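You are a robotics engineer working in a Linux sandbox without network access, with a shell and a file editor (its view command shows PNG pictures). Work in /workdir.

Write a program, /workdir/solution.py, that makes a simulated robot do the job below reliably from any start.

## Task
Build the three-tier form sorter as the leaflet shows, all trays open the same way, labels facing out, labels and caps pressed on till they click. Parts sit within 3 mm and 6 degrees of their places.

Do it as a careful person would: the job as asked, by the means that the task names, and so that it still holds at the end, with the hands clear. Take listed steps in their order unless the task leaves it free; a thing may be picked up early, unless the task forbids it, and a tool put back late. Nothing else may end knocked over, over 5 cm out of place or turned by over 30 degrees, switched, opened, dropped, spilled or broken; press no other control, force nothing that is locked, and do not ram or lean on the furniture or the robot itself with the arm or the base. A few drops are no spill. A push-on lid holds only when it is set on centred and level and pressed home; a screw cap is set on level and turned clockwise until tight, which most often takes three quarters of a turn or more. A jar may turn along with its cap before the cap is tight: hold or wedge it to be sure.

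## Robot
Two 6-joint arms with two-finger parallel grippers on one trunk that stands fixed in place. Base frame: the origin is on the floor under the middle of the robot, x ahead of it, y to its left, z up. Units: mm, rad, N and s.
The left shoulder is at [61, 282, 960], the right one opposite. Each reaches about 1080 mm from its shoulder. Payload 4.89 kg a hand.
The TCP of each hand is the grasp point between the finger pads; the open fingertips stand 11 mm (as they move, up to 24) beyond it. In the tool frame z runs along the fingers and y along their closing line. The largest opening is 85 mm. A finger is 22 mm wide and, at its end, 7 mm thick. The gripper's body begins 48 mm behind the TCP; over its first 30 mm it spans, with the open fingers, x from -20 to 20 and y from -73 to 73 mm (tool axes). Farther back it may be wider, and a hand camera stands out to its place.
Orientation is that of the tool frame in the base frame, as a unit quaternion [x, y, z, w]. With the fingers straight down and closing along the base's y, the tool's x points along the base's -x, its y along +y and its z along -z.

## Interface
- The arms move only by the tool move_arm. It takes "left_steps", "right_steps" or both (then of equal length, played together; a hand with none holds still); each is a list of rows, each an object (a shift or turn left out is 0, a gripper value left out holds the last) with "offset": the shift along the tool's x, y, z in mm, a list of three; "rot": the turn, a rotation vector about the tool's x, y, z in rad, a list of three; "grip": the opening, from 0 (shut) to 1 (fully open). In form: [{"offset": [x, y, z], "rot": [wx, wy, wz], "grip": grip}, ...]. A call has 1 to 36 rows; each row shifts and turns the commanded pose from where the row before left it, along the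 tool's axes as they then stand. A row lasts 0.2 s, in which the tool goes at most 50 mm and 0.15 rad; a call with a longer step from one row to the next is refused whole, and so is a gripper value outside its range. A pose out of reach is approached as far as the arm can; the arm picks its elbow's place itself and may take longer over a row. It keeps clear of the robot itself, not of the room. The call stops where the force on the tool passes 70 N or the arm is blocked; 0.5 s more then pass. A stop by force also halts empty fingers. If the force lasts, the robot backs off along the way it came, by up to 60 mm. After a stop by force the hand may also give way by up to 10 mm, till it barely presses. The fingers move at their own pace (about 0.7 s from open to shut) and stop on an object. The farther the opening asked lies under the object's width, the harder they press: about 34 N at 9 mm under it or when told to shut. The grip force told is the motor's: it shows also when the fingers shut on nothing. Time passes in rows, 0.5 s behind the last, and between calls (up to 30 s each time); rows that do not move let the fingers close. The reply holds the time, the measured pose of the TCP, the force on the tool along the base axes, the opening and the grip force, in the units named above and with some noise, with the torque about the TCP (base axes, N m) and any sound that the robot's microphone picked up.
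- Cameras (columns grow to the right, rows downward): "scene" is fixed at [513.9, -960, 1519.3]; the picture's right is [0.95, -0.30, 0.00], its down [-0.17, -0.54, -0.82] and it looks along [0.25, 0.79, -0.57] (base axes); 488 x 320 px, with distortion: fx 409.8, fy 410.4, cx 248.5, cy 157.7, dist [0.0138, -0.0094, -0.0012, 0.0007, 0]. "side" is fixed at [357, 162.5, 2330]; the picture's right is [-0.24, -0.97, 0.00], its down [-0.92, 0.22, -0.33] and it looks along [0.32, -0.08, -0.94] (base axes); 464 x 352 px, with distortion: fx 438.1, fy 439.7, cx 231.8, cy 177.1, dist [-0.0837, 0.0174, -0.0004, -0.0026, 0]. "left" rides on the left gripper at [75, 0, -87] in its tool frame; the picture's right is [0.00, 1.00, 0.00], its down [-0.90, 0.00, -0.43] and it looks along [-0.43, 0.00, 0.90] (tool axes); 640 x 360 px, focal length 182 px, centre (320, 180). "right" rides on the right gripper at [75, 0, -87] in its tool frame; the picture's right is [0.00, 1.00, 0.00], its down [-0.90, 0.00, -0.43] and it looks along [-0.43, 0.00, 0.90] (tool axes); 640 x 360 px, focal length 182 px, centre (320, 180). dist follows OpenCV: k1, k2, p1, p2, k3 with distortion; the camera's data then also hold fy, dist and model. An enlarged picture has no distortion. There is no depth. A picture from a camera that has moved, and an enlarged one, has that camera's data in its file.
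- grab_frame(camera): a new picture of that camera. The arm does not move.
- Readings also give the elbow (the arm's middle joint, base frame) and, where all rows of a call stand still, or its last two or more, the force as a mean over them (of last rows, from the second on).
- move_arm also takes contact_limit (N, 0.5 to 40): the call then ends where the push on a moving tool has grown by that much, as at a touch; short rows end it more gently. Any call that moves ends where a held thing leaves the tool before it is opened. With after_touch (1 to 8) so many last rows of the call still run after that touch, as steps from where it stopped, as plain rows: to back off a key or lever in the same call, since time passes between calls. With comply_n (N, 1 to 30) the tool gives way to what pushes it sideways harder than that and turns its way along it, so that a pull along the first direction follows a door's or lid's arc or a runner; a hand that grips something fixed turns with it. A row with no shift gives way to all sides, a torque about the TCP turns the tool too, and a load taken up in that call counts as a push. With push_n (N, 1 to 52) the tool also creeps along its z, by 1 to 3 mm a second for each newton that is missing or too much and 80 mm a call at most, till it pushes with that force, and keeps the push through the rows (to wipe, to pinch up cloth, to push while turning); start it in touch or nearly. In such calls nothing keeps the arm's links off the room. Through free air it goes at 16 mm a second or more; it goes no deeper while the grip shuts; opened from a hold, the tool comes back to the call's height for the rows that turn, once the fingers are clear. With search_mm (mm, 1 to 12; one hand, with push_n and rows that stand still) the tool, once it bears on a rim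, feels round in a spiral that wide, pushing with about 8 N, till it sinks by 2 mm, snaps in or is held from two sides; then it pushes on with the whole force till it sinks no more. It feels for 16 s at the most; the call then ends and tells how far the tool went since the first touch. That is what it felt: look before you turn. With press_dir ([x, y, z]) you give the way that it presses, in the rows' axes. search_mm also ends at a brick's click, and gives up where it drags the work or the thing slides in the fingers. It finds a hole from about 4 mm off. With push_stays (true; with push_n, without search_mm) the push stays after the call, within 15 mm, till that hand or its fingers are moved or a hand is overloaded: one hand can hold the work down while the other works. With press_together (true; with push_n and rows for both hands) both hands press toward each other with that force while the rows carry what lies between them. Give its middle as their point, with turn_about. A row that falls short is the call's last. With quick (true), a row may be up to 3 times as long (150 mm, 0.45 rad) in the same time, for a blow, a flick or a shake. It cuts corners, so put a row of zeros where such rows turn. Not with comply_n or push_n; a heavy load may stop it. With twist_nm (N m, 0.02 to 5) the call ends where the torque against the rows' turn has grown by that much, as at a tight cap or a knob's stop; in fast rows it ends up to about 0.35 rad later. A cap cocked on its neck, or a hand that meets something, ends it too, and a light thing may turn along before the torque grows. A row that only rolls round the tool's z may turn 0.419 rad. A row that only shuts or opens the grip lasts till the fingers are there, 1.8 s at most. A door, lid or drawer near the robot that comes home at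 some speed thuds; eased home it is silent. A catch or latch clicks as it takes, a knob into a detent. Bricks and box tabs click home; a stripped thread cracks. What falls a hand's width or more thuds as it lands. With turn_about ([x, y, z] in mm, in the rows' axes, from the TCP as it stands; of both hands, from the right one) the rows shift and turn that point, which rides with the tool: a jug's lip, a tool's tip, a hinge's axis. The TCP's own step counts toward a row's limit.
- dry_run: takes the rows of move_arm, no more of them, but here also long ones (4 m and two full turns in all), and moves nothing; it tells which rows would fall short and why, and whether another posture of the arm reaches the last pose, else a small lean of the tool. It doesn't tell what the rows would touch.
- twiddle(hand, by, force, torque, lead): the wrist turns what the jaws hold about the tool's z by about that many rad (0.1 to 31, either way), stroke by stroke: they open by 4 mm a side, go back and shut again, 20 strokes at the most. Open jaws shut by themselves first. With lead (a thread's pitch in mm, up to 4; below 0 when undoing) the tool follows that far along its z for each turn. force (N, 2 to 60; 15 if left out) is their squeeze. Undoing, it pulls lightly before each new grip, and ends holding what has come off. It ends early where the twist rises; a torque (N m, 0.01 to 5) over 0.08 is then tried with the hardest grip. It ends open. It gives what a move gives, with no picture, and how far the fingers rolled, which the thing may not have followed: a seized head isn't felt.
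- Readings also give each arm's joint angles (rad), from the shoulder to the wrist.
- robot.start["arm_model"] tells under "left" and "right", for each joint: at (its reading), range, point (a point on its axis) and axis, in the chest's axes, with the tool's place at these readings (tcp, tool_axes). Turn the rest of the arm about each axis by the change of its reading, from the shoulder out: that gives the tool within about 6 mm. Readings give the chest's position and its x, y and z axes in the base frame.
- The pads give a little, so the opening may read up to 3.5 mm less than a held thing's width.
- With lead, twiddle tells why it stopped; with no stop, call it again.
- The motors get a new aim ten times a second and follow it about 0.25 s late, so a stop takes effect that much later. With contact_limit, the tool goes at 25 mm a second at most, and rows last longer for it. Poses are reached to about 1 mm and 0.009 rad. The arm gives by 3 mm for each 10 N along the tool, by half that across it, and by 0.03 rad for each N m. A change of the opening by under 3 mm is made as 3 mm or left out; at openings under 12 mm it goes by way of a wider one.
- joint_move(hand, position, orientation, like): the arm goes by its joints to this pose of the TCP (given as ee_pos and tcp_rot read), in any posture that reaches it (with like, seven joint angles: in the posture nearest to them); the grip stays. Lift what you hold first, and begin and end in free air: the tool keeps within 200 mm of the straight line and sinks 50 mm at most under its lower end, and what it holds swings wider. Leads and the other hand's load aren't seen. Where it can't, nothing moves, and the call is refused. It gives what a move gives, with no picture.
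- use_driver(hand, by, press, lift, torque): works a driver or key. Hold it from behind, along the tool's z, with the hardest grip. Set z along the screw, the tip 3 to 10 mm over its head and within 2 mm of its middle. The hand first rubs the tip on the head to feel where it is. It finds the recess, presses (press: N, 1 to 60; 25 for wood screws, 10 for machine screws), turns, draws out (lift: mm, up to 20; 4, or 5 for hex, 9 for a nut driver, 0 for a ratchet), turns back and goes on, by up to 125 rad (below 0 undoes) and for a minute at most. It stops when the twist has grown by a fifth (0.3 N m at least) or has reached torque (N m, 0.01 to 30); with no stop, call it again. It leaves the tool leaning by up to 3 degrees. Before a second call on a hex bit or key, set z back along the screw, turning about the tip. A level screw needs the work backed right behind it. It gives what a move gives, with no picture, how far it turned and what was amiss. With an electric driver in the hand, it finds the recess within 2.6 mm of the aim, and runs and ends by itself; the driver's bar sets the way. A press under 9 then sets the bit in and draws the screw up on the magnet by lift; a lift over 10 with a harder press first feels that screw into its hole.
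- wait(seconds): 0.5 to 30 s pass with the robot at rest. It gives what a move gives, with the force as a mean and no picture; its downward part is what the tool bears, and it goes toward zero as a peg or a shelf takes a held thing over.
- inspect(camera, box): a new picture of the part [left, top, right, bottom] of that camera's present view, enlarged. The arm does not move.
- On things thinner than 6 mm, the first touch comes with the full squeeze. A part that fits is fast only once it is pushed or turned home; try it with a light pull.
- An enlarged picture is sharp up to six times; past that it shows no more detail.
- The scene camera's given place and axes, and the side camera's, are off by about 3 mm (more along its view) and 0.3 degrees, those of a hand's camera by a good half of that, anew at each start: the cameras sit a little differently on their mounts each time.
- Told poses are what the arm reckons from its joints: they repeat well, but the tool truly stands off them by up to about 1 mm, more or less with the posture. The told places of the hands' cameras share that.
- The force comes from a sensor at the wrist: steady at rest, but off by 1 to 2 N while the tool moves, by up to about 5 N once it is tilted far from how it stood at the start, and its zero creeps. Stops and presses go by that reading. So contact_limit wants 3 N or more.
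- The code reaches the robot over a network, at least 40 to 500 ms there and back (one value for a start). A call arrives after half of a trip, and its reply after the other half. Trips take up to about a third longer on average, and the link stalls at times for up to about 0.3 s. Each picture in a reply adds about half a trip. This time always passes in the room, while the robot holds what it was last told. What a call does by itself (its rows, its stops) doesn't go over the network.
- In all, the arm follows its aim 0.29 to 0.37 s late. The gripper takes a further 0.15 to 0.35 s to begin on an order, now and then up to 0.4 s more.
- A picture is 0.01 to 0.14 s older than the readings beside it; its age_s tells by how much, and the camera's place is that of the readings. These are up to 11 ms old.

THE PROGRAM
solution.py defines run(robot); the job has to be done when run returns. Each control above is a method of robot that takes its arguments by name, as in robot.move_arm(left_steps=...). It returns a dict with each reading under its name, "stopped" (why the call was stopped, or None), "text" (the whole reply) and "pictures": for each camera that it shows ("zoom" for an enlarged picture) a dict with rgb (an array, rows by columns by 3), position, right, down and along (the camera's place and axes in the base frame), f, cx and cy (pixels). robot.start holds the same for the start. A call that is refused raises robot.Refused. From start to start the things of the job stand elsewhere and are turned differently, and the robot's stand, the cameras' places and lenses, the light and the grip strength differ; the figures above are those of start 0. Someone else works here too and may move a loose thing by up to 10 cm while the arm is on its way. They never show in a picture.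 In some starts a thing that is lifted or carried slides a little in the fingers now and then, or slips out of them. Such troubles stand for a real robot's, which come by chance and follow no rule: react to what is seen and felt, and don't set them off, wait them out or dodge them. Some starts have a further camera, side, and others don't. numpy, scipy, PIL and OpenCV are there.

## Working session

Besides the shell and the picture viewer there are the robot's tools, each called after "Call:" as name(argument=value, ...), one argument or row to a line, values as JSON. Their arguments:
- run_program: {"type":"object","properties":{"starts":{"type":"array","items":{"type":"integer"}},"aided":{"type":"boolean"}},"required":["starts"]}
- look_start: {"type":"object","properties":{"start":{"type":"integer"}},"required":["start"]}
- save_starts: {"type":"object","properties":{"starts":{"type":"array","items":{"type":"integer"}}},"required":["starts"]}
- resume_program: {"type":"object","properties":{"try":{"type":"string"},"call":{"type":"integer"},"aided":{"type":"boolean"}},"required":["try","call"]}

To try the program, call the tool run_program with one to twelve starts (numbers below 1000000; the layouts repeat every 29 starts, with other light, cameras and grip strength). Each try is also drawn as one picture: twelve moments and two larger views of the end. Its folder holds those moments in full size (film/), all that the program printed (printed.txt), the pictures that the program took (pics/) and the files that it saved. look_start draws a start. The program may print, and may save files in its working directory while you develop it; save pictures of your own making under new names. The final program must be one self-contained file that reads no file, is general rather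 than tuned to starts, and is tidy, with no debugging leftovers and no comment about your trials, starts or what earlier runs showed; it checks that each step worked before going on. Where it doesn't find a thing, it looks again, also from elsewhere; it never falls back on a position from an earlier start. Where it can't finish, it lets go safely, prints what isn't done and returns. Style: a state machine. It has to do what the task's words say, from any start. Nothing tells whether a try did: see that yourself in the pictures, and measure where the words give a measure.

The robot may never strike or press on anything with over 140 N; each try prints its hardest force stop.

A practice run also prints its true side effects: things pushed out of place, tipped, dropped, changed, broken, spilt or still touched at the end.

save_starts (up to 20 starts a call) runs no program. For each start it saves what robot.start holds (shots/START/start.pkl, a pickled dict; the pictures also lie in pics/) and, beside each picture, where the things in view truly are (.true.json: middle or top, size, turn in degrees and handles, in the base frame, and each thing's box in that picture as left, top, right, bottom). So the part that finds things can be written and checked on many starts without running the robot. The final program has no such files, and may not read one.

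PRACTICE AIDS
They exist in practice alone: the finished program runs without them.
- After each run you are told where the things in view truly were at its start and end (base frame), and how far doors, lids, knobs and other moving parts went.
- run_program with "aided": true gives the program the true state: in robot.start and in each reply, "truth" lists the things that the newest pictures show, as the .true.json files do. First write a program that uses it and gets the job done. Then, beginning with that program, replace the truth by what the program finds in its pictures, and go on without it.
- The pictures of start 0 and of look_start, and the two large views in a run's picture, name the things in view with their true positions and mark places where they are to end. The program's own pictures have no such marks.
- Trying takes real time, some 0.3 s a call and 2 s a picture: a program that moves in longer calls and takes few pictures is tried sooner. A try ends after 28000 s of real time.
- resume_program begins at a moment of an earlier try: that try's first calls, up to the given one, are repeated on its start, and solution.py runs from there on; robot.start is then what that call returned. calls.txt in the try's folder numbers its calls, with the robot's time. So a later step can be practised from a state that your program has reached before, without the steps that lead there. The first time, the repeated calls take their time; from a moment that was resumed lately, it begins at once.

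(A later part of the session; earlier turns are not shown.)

View /workdir/tmp/a.png

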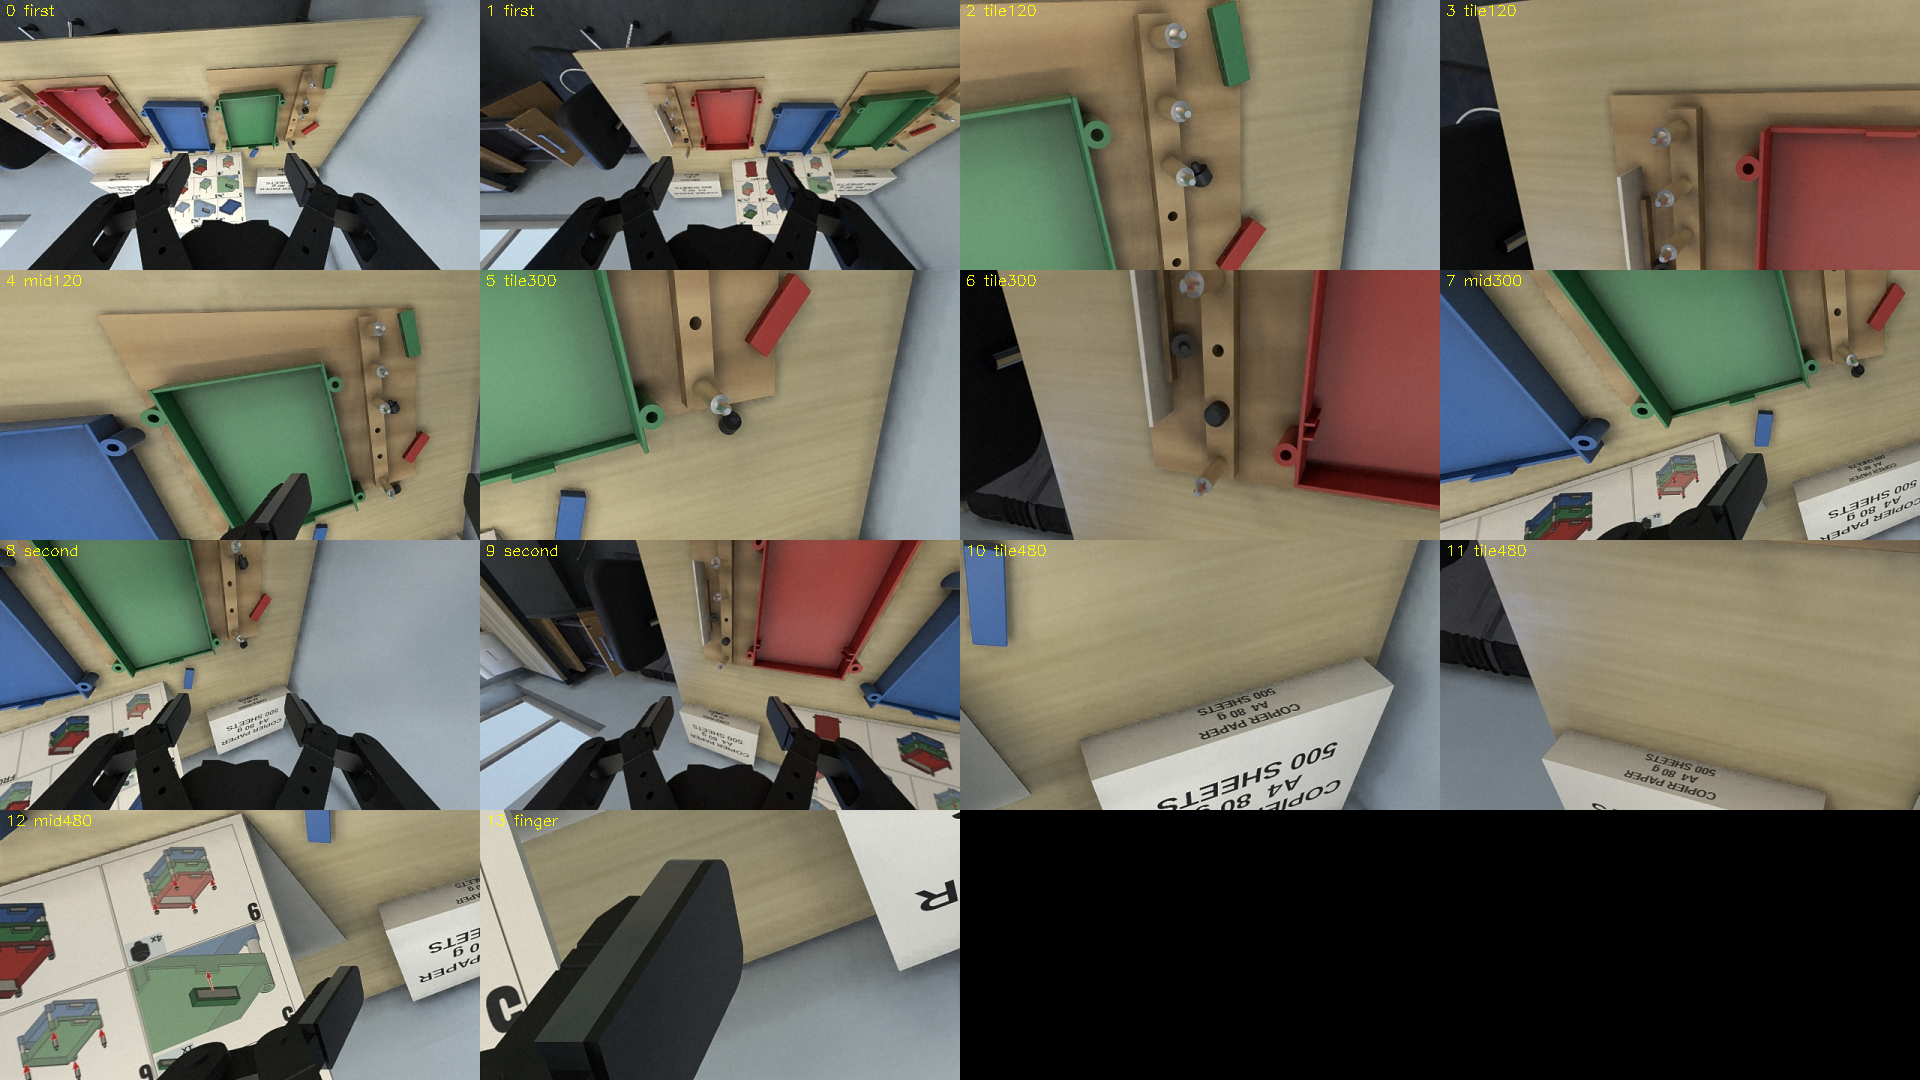

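```bash
cd /workdir; ls; ls dev tmp runs; cat dev/a_math.py
```

```text
dev
pics
runs
shots
solution.py
start0
tmp
dev:
a_math.py
base0.py
c_view.py
e1.py
e2.py
e3.py
e4.py
e5.py
e6.py
e7.py
e8.py
x_rig.py

runs:
003_start10
004_start10
005_start10
006_start10
007_start10
008_start10
009_start10
010_start10
011_start10
012_start29
012_start31
012_start34
012_start38
012_start40
012_start44

tmp:
a.png
b.png
ba.pkl
ba.py
c.py
k.py
mont.py
ortho.py
sh.py
sheet.py
side_0.png
side_12.png
side_18.png
side_24.png
side_6.png
tr.py
tri.py
"""Builds the three-tier form sorter that the leaflet shows. Units: mm, rad, N."""
import math

import cv2
import numpy as np
from scipy import ndimage
from scipy.optimize import least_squares
from scipy.spatial.transform import Rotation

X, Y, Z = np.eye(3)
HANDS = ("left", "right")
DOWN = np.diag([-1.0, 1.0, -1.0])


class Setback(Exception):
    """A step did not work out; it may be tried again after a new look."""


# ------------------------------------------------------------------ frames

def unit(v):
    v = np.asarray(v, float)
    return v / (np.linalg.norm(v, axis=-1, keepdims=True) + 1e-12)


def turn(rotvec):
    return Rotation.from_rotvec(np.array(rotvec, float)).as_matrix()


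def rotvec(R):
    return Rotation.from_matrix(np.array(R)).as_rotvec()


def wrap(angle):
    return (angle + np.pi) % (2 * np.pi) - np.pi


def frame(p=(0, 0, 0), R=None):
    T = np.eye(4)
    T[:3, 3] = p
    if R is not None:
        T[:3, :3] = R
    return T


def flat_frame(x, y, z, yaw):
    return frame((x, y, z), turn(Z * yaw))


def inverse(T):
    return frame(-T[:3, :3].T @ T[:3, 3], T[:3, :3].T)


def apply(T, points):
    return np.asarray(points, float) @ T[:3, :3].T + T[:3, 3]


def shifted(T, by):
    """The frame moved along the base axes."""
    return frame(T[:3, 3] + by, T[:3, :3])


def yaw_of(T):
    return math.atan2(T[1, 0], T[0, 0])


def angle_between(a, b):
    return math.acos(float(np.clip(unit(a) @ unit(b), -1, 1)))


def axes_from(z, y):
    """Axes with this z, and y as near to the given one as may be."""
    z = unit(z)
    x = unit(np.cross(y, z))
    return np.column_stack([x, np.cross(z, x), z])


def swing(a, b):
    """The least turn that takes direction a to direction b."""
    axis = np.cross(a, b)
    if np.linalg.norm(axis) < 1e-9:
        axis = np.cross(a, X if abs(unit(a)[0]) < 0.9 else Y)
    return turn(unit(axis) * angle_between(a, b))


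def gap_between(A, B):
    """Distance and angle between two frames."""
    return (float(np.linalg.norm(A[:3, 3] - B[:3, 3])),
            float(np.linalg.norm(rotvec(A[:3, :3].T @ B[:3, :3]))))


def blend(A, B, share):
    return frame(A[:3, 3] + share * (B[:3, 3] - A[:3, 3]),
                 A[:3, :3] @ turn(share * rotvec(A[:3, :3].T @ B[:3, :3])))


# -------------------------------------------------------------- kinematics

class Kinematics:
    """One arm, in the posture with the elbow up and the wrist ahead of the forearm."""

    def __init__(self, start, hand):
        model = start["arm_model"][hand]
        used = [0, 1, 3, 4, 5, 6]
        point = np.array(model["point"], float)[used] + start["chest position"]
        axis = np.array(model["axis"], float)[used]
        tcp = np.array(model["tcp"], float) + start["chest position"]
        self.range = np.array(model["range"], float)[used]
        self.base = point[0]
        self.side = 1.0 if self.base[1] > 0 else -1.0
        across = unit(axis[1])
        self.lateral = (point - self.base) @ across
        plane = point - self.lateral[:, None] * across
        self.upper = np.linalg.norm(plane[2] - plane[1])
        self.fore = np.linalg.norm(plane[3] - plane[2])
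        self.wrist = abs((point[5] - point[4]) @ unit(axis[4]))
        self.hand = -(point[4] - tcp) @ np.array(model["tool_axes"][2], float)

    def _plane(self, heading):
        c, s, o = np.cos(heading), np.sin(heading), np.zeros_like(heading)
        return np.stack([c, s, o], -1), np.stack([-s, c, o], -1)

    def solve(self, poses):
        """Joint angles for tool poses (n, 4, 4), and how much room is left to the limits."""
        poses = np.asarray(poses).reshape(-1, 4, 4)
        x, z = poses[:, :3, 0], poses[:, :3, 2]
        centre = poses[:, :3, 3] - self.hand * z - self.base
        radius = np.maximum(np.hypot(centre[:, 0], centre[:, 1]), 1.0)
        heading = (np.arctan2(centre[:, 1], centre[:, 0])
                   - np.arcsin(np.clip(self.lateral[4] / radius, -1, 1)))
        u, n = self._plane(heading)
        e = unit(np.cross(z, n))
        w = centre - self.wrist * e
        out, up = (w * u).sum(1), w[:, 2]
        span = np.hypot(out, up)
        elbow = np.arccos(np.clip((span ** 2 - self.upper ** 2 - self.fore ** 2)
                                  / (2 * self.upper * self.fore), -1, 1))
        lift = np.arctan2(out, up) - np.arctan2(self.fore * np.sin(elbow),
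                                                self.upper + self.fore * np.cos(elbow))
        pitch = lift + elbow + np.arctan2(e[:, 2], (e * u).sum(1))
        sway = np.arccos(np.clip(-self.side * (z * n).sum(1), -1, 1))
        roll = self.side * np.arctan2((np.cross(z, e) * x).sum(1), -(e * x).sum(1))
        q = np.stack([-self.side * heading, lift, elbow, pitch, sway, roll], 1)
        room = np.minimum(q - self.range[:, 0], self.range[:, 1] - q).min(1)
        room = np.minimum(room, np.minimum(elbow - 0.12, np.sin(sway) - 0.3))
        return q, room

    def links(self, q):
        """Tool poses and the points along the arm for joint angles (n, 6)."""
        q = np.asarray(q, float).reshape(-1, 6)
        u, n = self._plane(-self.side * q[:, 0])

        def ray(angle):
            return np.sin(angle)[:, None] * u + np.cos(angle)[:, None] * Z

        elbow = self.base + self.upper * ray(q[:, 1])
        end = elbow + self.fore * ray(q[:, 1] + q[:, 2])
        e = ray(q[:, 1] + q[:, 2] - q[:, 3] + np.pi / 2)
        bend = end + self.lateral[4] * n
        centre = bend + self.wrist * e
        z = np.sin(q[:, 4:5]) * np.cross(n, e) - self.side * np.cos(q[:, 4:5]) * n
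        x = -np.cos(q[:, 5:6]) * e + self.side * np.sin(q[:, 5:6]) * np.cross(z, e)
        poses = np.tile(np.eye(4), (len(q), 1, 1))
        poses[:, :3] = np.stack([x, np.cross(z, x), z, centre + self.hand * z], -1)
        return poses, dict(n=n, e=e, z=z, elbow=elbow, end=end, bend=bend, centre=centre)
```

```bash
cd /workdir; cat dev/c_view.py dev/x_rig.py dev/e8.py; cat tmp/sh.py tmp/tr.py
```

```text
# ---------------------------------------------------------------- pictures

class View:
    """A picture and the camera that took it."""

    def __init__(self, picture, camera, tool=None, opening=85.0):
        self.rgb = np.ascontiguousarray(picture["rgb"][..., :3], np.uint8)
        self.height, self.width = self.rgb.shape[:2]
        self.f, self.cx, self.cy = picture["f"], picture["cx"] - 0.5, picture["cy"] - 0.5
        self.tool, self.opening = tool, opening
        self.set_camera(camera)
        self.tone = np.log(cv2.GaussianBlur(self.rgb.astype(np.float32), (0, 0), 0.8) + 14.0)

    def set_camera(self, camera):
        self.camera, self.eye = camera, camera[:3, 3]

    def project(self, points):
        v = (np.asarray(points, float) - self.eye) @ self.camera[:3, :3]
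        depth = np.maximum(v[..., 2], 1e-3)
        return np.stack([self.cx + self.f * v[..., 0] / depth,
                         self.cy + self.f * v[..., 1] / depth], -1)

    def rays(self, uv):
        uv = np.asarray(uv, float)
        v = np.stack([(uv[..., 0] - self.cx) / self.f, (uv[..., 1] - self.cy) / self.f,
                      np.ones(uv.shape[:-1])], -1)
        return unit(v @ self.camera[:3, :3].T)

    def on_level(self, uv, z):
        d = self.rays(uv)
        return self.eye + d * ((z - self.eye[2]) / np.minimum(d[..., 2:], -1e-3))

    def scale(self, point):
        """Pixels to the millimetre at this point."""
        return self.f / max((np.asarray(point) - self.eye) @ self.camera[:3, 2], 1.0)

    def inside(self, uv, border=2):
        return ((uv[..., 0] >= border) & (uv[..., 0] < self.width - border)
                & (uv[..., 1] >= border) & (uv[..., 1] < self.height - border))

    def read(self, image, uv):
        shape = uv.shape[:-1]
        flat = np.clip(uv.reshape(-1, 2), -9999, 9999).astype(np.float32)
        count = len(flat)
        flat = np.pad(flat, ((0, -count % 256 + 256), (0, 0))).reshape(-1, 256, 2)
        out = cv2.remap(image, flat, None, cv2.INTER_LINEAR, borderMode=cv2.BORDER_REPLICATE)
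        return out.reshape(-1, *image.shape[2:])[:count].reshape(*shape, *image.shape[2:])

    def steps(self, uv, normal, reach):
        """How strongly the colour changes across each point, from -reach to reach pixels."""
        along = np.arange(-reach - 1, reach + 2)
        tangent = normal[:, ::-1] * (1, -1)
        line = uv[:, None] + along[None, :, None] * normal[:, None]
        profile = sum(self.read(self.tone, line + k * tangent[:, None]) for k in (-1.5, 0, 1.5)) / 3
        change = (profile[:, 2:] - profile[:, :-2]) / 2
        light = change.mean(2, keepdims=True)
        return np.sqrt(light[..., 0] ** 2 + 2.5 * ((change - light) ** 2).sum(2)), light[..., 0]

    def edges(self, uv, normal, reach):
        """Offset of the likeliest edge across each point, and its strength."""
        strength, _ = self.steps(uv, normal, reach + 1)
        mid = strength[:, 1:-1]
        peak = (mid >= strength[:, :-2]) & (mid > strength[:, 2:])
        offsets = np.arange(-reach, reach + 1)
        worth = np.sqrt(mid) * peak * np.exp(-0.5 * (offsets / (0.8 * reach)) ** 2)
        best, row = worth.argmax(1), np.arange(len(uv))
        a, b, c = (strength[row, best + k] for k in range(3))
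        fine = np.clip(0.5 * (a - c) / np.minimum(a - 2 * b + c, -1e-9), -0.5, 0.5)
        return offsets[best] + fine, b * peak[row, best]


def told_camera(picture):
    axes = np.column_stack([picture["right"], picture["down"], picture["along"]])
    u, _, vt = np.linalg.svd(axes)
    return frame(picture["position"], u @ vt)

# ---- experiment rig
import pickle
np.set_printoptions(precision=3,suppress=True,linewidth=150)
CAM=frame((75,0,-88),np.array([[0,1,0],[-.902,0,-.4316],[-.4316,0,.902]]).T)
class Rig:
    def __init__(s,robot):
        s.r=robot; s.last=dict(robot.start); s.cmd={h:s.pose(h) for h in HANDS}; s.shots=[]
        import pickle as pk
        st=robot.start if 'arm_model' in robot.start else pk.load(open('/workdir/shots/0/start.pkl','rb'))
        s.kin={h:Kinematics(st,h) for h in HANDS}
    def upd(s,r):
        s.last.update(r); return r
    def pose(s,h):
        return frame(s.last[h+'_ee_pos'],Rotation.from_quat(s.last[h+'_tcp_rot']).as_matrix())
    def rows(s,A,B,step=35,astep=.12,tail=True):
        d,a=gap_between(A,B)
        n=max(1,math.ceil(d/step),math.ceil(a/astep))
        sh=list(np.linspace(0,1,n+1))
        if tail and d/n>8: sh.insert(-1,1-3.0/d)
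        P=[blend(A,B,x) for x in sh]
        return [dict(offset=(inverse(a)@b)[:3,3].tolist(),rot=rotvec((inverse(a)@b)[:3,:3]).tolist()) for a,b in zip(P,P[1:])]
    def go(s,h,T,step=35,grip=None,tail=True,quiet=False,**kw):
        q,room=s.kin[h].solve([s.cmd[h],T])
        if room[1]<0: print('UNREACHABLE',T[:3,3],q[1]); return
        if gap_between(s.cmd[h],T)[1]>0.3 or abs(q[0,5]-q[1,5])>1:
            n=200; P=s.kin[h].links(q[0]+np.linspace(0,1,n)[:,None]*(q[1]-q[0]))[0]
            keep=[P[0]]
            for i in range(1,n):
                d,a=gap_between(keep[-1],P[i])
                if d>step or a>.12 or i==n-1: keep.append(P[i])
            rows=[r for a,b in zip(keep,keep[1:]) for r in s.rows(a,b,60,.15,tail=tail and b is keep[-1])]
        else: rows=s.rows(s.cmd[h],T,step,tail=tail)
        if grip is not None: rows[0]['grip']=grip/85
        while rows:
            r=s.upd(s.r.move_arm(**{h+'_steps':rows[:36]},**kw)); rows=rows[36:]
            if r['stopped']: print('STOP',r['stopped']);break
        M=s.pose(h); s.cmd[h]=M if r['stopped'] or (not kw and (gap_between(M,T)[0]>8 or gap_between(M,T)[1]>.05)) else T
        if not quiet: s.show(h,r,T)
        return r
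    def show(s,h,r,T=None):
        M=s.pose(h)
        if T is None: T=s.cmd[h]
        extra={k:v for k,v in r.items() if k not in ('text','stopped','pictures','truth','clock') and not k.startswith(('left_','right_','chest','left joints','right joints'))}
        print(h,np.round(M[:3,3],1),'err',np.round(M[:3,3]-T[:3,3],1),rotvec(M[:3,:3]@T[:3,:3].T),'F',r[h+'_wrist_force'],'M',r[h+'_ft_torque'],'w',r[h+'_gripper_width'],r[h+'_grasp_force'],'t',r['clock'],extra or '')
    def grip(s,h,w):
        r=s.upd(s.r.move_arm(**{h+'_steps':[{'grip':w/85}]})); s.show(h,r); return r
    def rel(s,h,d,**kw): return s.go(h,shifted(s.cmd[h],np.array(d,float)),**kw)
    def look(s,h,P,half,tag='',cam=None):
        cam=cam or h
        if cam in HANDS:
            v=apply(inverse(s.pose(cam)@CAM),P); W,H,f,cx,cy=640,360,181.8,320,180
        else:
            p=s.r.start['pictures'][cam] if cam in s.r.start['pictures'] else s.r.grab_frame(camera=cam)['pictures'][cam]
            v=np.array([p['right'],p['down'],p['along']])@(np.array(P)-p['position']); H,W=p['rgb'].shape[:2]; f,cx,cy=p['f'],p['cx'],p['cy']
        u=cx+f*v[0]/v[2]; w=cy+f*v[1]/v[2]
        hw=min(W/2,max(W/12,f*half/v[2])); hh=hw*H/W
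        u=np.clip(u,hw,W-hw);w=np.clip(w,hh,H-hh)
        r=s.r.inspect(camera=cam,box=[float(u-hw),float(w-hh),float(u+hw),float(w+hh)])
        return s.keep(h,cam,r['pictures']['zoom'],tag,r)
    def grab(s,h,tag=''):
        r=s.r.grab_frame(camera=h); return s.keep(h,h,r['pictures'][h],tag,r)
    def keep(s,h,cam,p,tag,r):
        s.shots.append(dict(p,tag=tag,cam=cam,tool=s.pose(h) if h in HANDS else None,w=s.last.get(h+'_gripper_width'),truth=r.get('truth'))); return p
    def save(s): pickle.dump(s.shots,open('shots.pkl','wb'))
def tool(x,y,z,roll=0,pitch=0,sway=0):
    return frame((x,y,z),turn(X*np.radians(sway))@turn(-Y*np.radians(pitch))@turn(Z*np.radians(roll))@DOWN)
def camview(P,dist,roll=0,pitch=0,sway=0,up=12):
    T=tool(0,0,0,roll,pitch,sway); C=T@CAM
    d=C[:3,:3]@np.array([0,-np.sin(np.radians(up)),np.cos(np.radians(up))])
    return shifted(T,np.array(P)-dist*d-C[:3,3])
def run(robot):
    b=Rig(robot); L='left'; R='right'
    T={t['name']:t for t in robot.start['truth']}
    g,r=np.array(T['green form tray']['centre']),np.array(T['red form tray']['centre'])
    d=g-r; yaw=math.atan2(-d[0],d[1]); c=(g+r)/2
    F=flat_frame(c[0],c[1],740,yaw)@frame((-210,0,0))
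    def both(A,B):
        ra=b.rows(b.cmd[L],A,45,.14,False); rb=b.rows(b.cmd[R],B,45,.14,False); n=max(len(ra),len(rb))
        b.upd(robot.move_arm(left_steps=ra+[{}]*(n-len(ra)),right_steps=rb+[{}]*(n-len(rb)))); b.cmd={h:b.pose(h) for h in HANDS}
    both(tool(620,230,1050,0,20),tool(620,-230,1050,0,20))
    for h in HANDS: b.grab(h,'first')
    for x in (120,300,480):
        P={h:apply(F,[x,s*410,0]) for h,s in ((L,1),(R,-1))}
        both(camview(P[L],360,0,{120:0,300:10,480:25}[x],22,up=15),camview(P[R],360,0,{120:0,300:10,480:25}[x],-22,up=15))
        for h in HANDS: b.look(h,P[h],210,f'tile{x}')
        b.look(L,apply(F,[x,20,0]),230,f'mid{x}')
        if x==300:
            for h in HANDS: b.grab(h,'second')
    for h in HANDS:
        for sy in (-1,1): b.look(h,apply(b.pose(h),[0,sy*45,5]),20,'finger')
    b.save()
import sys,pickle,numpy as np,cv2
from PIL import Image
def sheet(im,out,cols=3,w=640,names=None):
    o=[]
    for k,a in enumerate(im):
        a=cv2.resize(a,(w,int(a.shape[0]*w/a.shape[1])),interpolation=cv2.INTER_AREA if a.shape[1]>w else cv2.INTER_CUBIC).copy()
        if names: cv2.putText(a,str(names[k]),(5,15),0,.5,(255,255,0),1)
        o.append(a)
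    H=max(i.shape[0] for i in o); R=(len(o)+cols-1)//cols
    s=np.zeros((R*H,cols*w,3),np.uint8)
    for k,i in enumerate(o): s[(k//cols)*H:(k//cols)*H+i.shape[0],(k%cols)*w:(k%cols+1)*w]=i
    Image.fromarray(s).save(out)
if __name__=='__main__':
    S=pickle.load(open(sys.argv[1]+'/shots.pkl','rb'))
    sel=[(i,s) for i,s in enumerate(S) if any(s['tag'].startswith(t) or t==str(i) for t in sys.argv[4:])]
    sheet([s['rgb'] for i,s in sel],'tmp/a.png',int(sys.argv[2]),int(sys.argv[3]),[f"{i} {s['tag']}" for i,s in sel])
import json,glob
for i in range(29):
    T={}
    for f in glob.glob(f'shots/{i}/pics/*.true.json'):
        for t in json.load(open(f))['things']:
            T[(t['name'],tuple(t['centre']))]=t
    print('---',i)
    out=[]
    for k in sorted(T):
        t=T[k]
        if t['name']=='riser' and t['tilt']==0 and t['centre'][2]==784: continue
        out.append(f"{t['name'].replace(' form tray','T').replace(' label clip','L').replace('corner ','')} {[int(x) for x in t['centre']]} y{int(t['yaw'])} t{t['tilt']}")
    print('; '.join(out), '| risers',sum(1 for k in T if k[0]=='riser'))
```

View /workdir/start0/pics/000_scene.png

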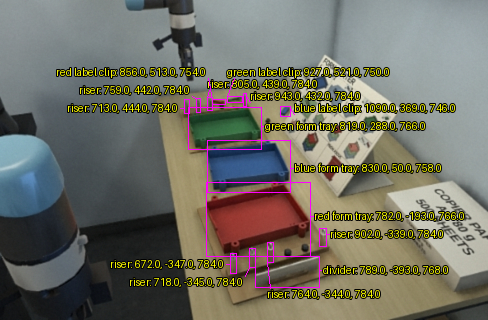

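```bash
cd /workdir; python tmp/sh.py runs/012_start29 3 640 first tile mid second finger; python tmp/tr.py
```

```text
--- 0
blueT [830, 50, 758] y-96 t0; blueL [1090, 369, 746] y-132 t90; cap [851, 437, 767] y177 t0; divider [789, -393, 768] y2 t0; greenT [819, 288, 766] y-93 t0; greenL [927, 521, 750] y-173 t119; redT [782, -193, 766] y-88 t0; redL [856, 513, 754] y-67 t84 | risers 8
--- 1
blueT [872, 144, 758] y-81 t0; blueL [996, 507, 746] y-6 t90; cap [808, 522, 767] y-173 t0; divider [889, -291, 768] y7 t0; greenT [804, 370, 766] y-83 t0; greenL [727, 556, 754] y-150 t90; redT [866, -92, 766] y-83 t0; redL [782, 593, 754] y-104 t90 | risers 8
--- 2
blueT [774, -15, 758] y-90 t0; blueL [1084, 218, 746] y33 t90; cap [973, 201, 749] y92 t90; divider [783, -464, 768] y-2 t0; greenT [797, 216, 766] y-93 t0; greenL [916, 443, 752] y-146 t101; redT [790, -264, 766] y-92 t0; redL [769, 433, 754] y141 t90 | risers 8
--- 3
blueT [857, 70, 758] y-94 t0; blueL [1060, 425, 746] y-20 t90; cap [924, 491, 757] y-146 t90; divider [830, -368, 768] y-3 t0; greenT [843, 302, 766] y-90 t0; greenL [760, 537, 752] y68 t86; redT [841, -168, 766] y-93 t0; redL [959, 515, 754] y-89 t90 | risers 8
--- 4
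blueT [849, 73, 758] y-89 t0; blueL [1072, 452, 746] y-16 t90; cap [806, 459, 767] y-175 t0; divider [843, -357, 768] y5 t0; greenT [795, 307, 766] y-85 t0; greenL [878, 560, 750] y-28 t81; redT [827, -158, 766] y-85 t0; redL [658, 535, 751] y55 t83 | risers 8
--- 5
blueT [787, 52, 758] y-83 t0; blueL [844, 493, 758] y5 t0; cap [951, 292, 749] y-131 t90; divider [832, -381, 768] y5 t0; greenT [773, 301, 766] y-79 t0; greenL [623, 514, 751] y115 t93; redT [814, -182, 766] y-85 t0; redL [707, 509, 754] y84 t87 | risers 8
--- 6
blueT [823, -32, 758] y-92 t0; blueL [1009, 271, 746] y42 t90; cap [878, 393, 757] y-115 t90; divider [798, -463, 768] y-1 t0; greenT [810, 211, 766] y-90 t0; greenL [900, 443, 753] y-139 t101; redT [801, -263, 766] y-91 t0; redL [735, 410, 754] y-66 t90 | risers 8
--- 7
blueT [843, -8, 758] y-88 t0; blueL [1084, 366, 746] y25 t90; cap [1013, 347, 749] y38 t90; divider [862, -457, 768] y4 t0; greenT [831, 229, 766] y-91 t0; greenL [865, 461, 751] y177 t128; redT [850, -257, 766] y-86 t0; redL [707, 426, 754] y25 t90 | risers 8
--- 8
blueT [808, -33, 758] y-96 t0; blueL [1038, 262, 746] y97 t90; cap [956, 231, 749] y94 t90; divider [788, -486, 768] y7 t0; greenT [777, 205, 766] y-93 t0; greenL [674, 430, 754] y1 t90; redT [764, -287, 766] y-83 t0; redL [788, 405, 758] y-3 t0 | risers 8
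--- 9
blueT [831, -102, 758] y-86 t0; blueL [1058, 214, 746] y-98 t90; cap [893, 257, 757] y-167 t90; divider [764, -543, 768] y0 t0; greenT [819, 142, 766] y-94 t0; greenL [766, 360, 754] y39 t90; redT [765, -343, 766] y-90 t0; redL [686, 383, 746] y38 t90 | risers 8
--- 10
blueT [832, -6, 758] y-89 t0; blueL [1077, 300, 746] y-107 t90; cap [995, 410, 749] y-150 t90; divider [814, -438, 768] y-2 t0; greenT [827, 251, 766] y-94 t0; greenL [772, 466, 754] y-34 t90; redT [822, -238, 766] y-92 t0; redL [879, 464, 754] y80 t90 | risers 8
--- 11
blueT [807, 130, 758] y-86 t0; blueL [869, 570, 754] y-153 t90; cap [968, 471, 749] y34 t90; divider [808, -304, 768] y5 t0; greenT [756, 368, 766] y-90 t0; greenL [808, 599, 753] y86 t89; redT [791, -104, 766] y-85 t0; redL [755, 568, 758] y0 t0 | risers 8
--- 12
blueT [858, 0, 758] y-94 t0; blueL [947, 429, 758] y-5 t0; cap [876, 385, 767] y175 t0; divider [801, -426, 768] y-1 t0; greenT [840, 238, 766] y-95 t0; greenL [729, 454, 754] y-42 t90; redT [805, -226, 766] y-91 t0; redL [858, 437, 758] y-5 t0 | risers 8
--- 13
blueT [803, 27, 758] y-93 t0; blueL [1008, 450, 746] y-56 t90; cap [793, 382, 757] y-78 t90; divider [818, -410, 768] y1 t0; greenT [782, 261, 766] y-87 t0; greenL [855, 487, 754] y121 t90; redT [813, -210, 766] y-89 t0; redL [707, 494, 751] y-158 t105 | risers 8
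--- 14
blueT [818, 1, 758] y-89 t0; blueL [1068, 283, 746] y-140 t90; cap [956, 226, 749] y-49 t90; divider [793, -431, 768] y-3 t0; greenT [788, 232, 766] y-90 t0; greenL [637, 462, 751] y115 t77; redT [803, -232, 766] y-93 t0; redL [732, 437, 754] y24 t90 | risers 8
--- 15
blueT [863, 35, 758] y90 t0; blueL [1004, 297, 746] y162 t90; cap [932, 448, 752] y10 t134; divider [824, -409, 768] y3 t0; greenT [825, 271, 766] y96 t0; greenL [669, 466, 754] y-164 t90; redT [813, -209, 766] y-87 t0; redL [850, 485, 754] y143 t90 | risers 8
--- 16
blueT [851, -68, 758] y-95 t0; blueL [1039, 225, 746] y38 t90; cap [981, 277, 749] y-47 t90; divider [784, -490, 768] y-6 t0; greenT [825, 183, 766] y-93 t0; greenL [723, 398, 754] y112 t90; redT [805, -291, 766] y-96 t0; redL [868, 379, 754] y-91 t90 | risers 8
--- 17
blueT [822, 77, 758] y-79 t0; blueL [842, 516, 758] y5 t0; cap [933, 399, 749] y62 t90; divider [828, -370, 768] y5 t0; greenT [771, 308, 766] y-85 t0; greenL [664, 532, 751] y9 t53; redT [812, -170, 766] y-85 t0; redL [753, 507, 758] y5 t0 | risers 8
--- 18
blueT [834, 15, 758] y-90 t0; blueL [1012, 334, 746] y9 t90; cap [988, 237, 749] y-176 t53; divider [813, -423, 768] y2 t0; greenT [812, 250, 766] y-90 t0; greenL [722, 449, 758] y0 t0; redT [804, -223, 766] y-88 t0; redL [662, 477, 750] y91 t62 | risers 8
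--- 19
blueT [795, 63, 758] y-85 t0; blueL [912, 496, 758] y-1 t0; cap [1000, 460, 749] y34 t90; divider [805, -384, 768] y0 t0; greenT [818, 298, 766] y-91 t0; greenL [679, 534, 752] y124 t90; redT [806, -184, 766] y-90 t0; redL [843, 499, 754] y98 t90 | risers 8
--- 20
blueT [820, 11, 758] y-95 t0; blueL [981, 462, 746] y-160 t90; cap [967, 233, 749] y-113 t90; divider [814, -428, 768] y4 t0; greenT [772, 255, 766] y-92 t0; greenL [700, 476, 754] y120 t90; redT [800, -229, 766] y-86 t0; redL [781, 455, 758] y-2 t0 | risers 8
--- 21
blueT [854, -9, 758] y-93 t0; blueL [957, 413, 758] y-3 t0; cap [1039, 253, 749] y-157 t90; divider [819, -451, 768] y-3 t0; greenT [856, 218, 766] y-93 t0; greenL [733, 449, 754] y-114 t90; redT [830, -251, 766] y-93 t0; redL [793, 432, 754] y162 t90 | risers 8
--- 22
blueT [881, 123, 758] y-83 t0; blueL [1043, 513, 746] y-69 t90; cap [875, 490, 757] y-84 t90; divider [883, -304, 768] y6 t0; greenT [817, 362, 766] y-86 t0; greenL [885, 580, 754] y-35 t90; redT [862, -105, 766] y-84 t0; redL [933, 600, 753] y-96 t92 | risers 8
--- 23
blueT [830, 97, 758] y-86 t0; blueL [890, 531, 754] y-38 t90; cap [947, 480, 749] y-125 t90; divider [804, -355, 768] y3 t0; greenT [770, 338, 766] y98 t0; greenL [696, 542, 754] y50 t90; redT [792, -155, 766] y-87 t0; redL [783, 565, 752] y-68 t86 | risers 8
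--- 24
blueT [821, 57, 758] y-87 t0; blueL [1105, 427, 746] y91 t90; cap [966, 430, 749] y-148 t90; divider [837, -385, 768] y2 t0; greenT [816, 285, 766] y-88 t0; greenL [829, 504, 754] y99 t90; redT [830, -185, 766] y-88 t0; redL [893, 522, 751] y-167 t109 | risers 8
--- 25
blueT [844, 93, 758] y-86 t0; blueL [1039, 374, 746] y-142 t90; cap [954, 469, 749] y-14 t90; divider [842, -341, 768] y-1 t0; greenT [821, 329, 766] y-79 t0; greenL [696, 509, 758] y11 t0; redT [844, -141, 766] y-91 t0; redL [894, 559, 754] y-156 t90 | risers 8
--- 26
blueT [829, 58, 758] y-92 t0; blueL [929, 505, 758] y2 t0; cap [863, 453, 767] y-178 t0; divider [856, -378, 768] y4 t0; greenT [844, 303, 766] y-88 t0; greenL [730, 516, 754] y110 t90; redT [841, -179, 766] y-86 t0; redL [855, 531, 754] y-120 t98 | risers 8
--- 27
blueT [800, -13, 758] y-95 t0; blueL [1038, 295, 746] y26 t90; cap [868, 336, 757] y-120 t90; divider [758, -445, 768] y-3 t0; greenT [801, 234, 766] y-93 t0; greenL [737, 459, 754] y83 t90; redT [767, -245, 766] y-93 t0; redL [874, 462, 752] y-171 t112 | risers 8
--- 28
blueT [883, 47, 758] y-86 t0; blueL [922, 486, 758] y4 t0; cap [1066, 398, 749] y15 t90; divider [889, -379, 768] y5 t0; greenT [846, 280, 766] y-86 t0; greenL [834, 524, 750] y-174 t180; redT [873, -179, 766] y-85 t0; redL [752, 512, 752] y115 t94 | risers 8
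```

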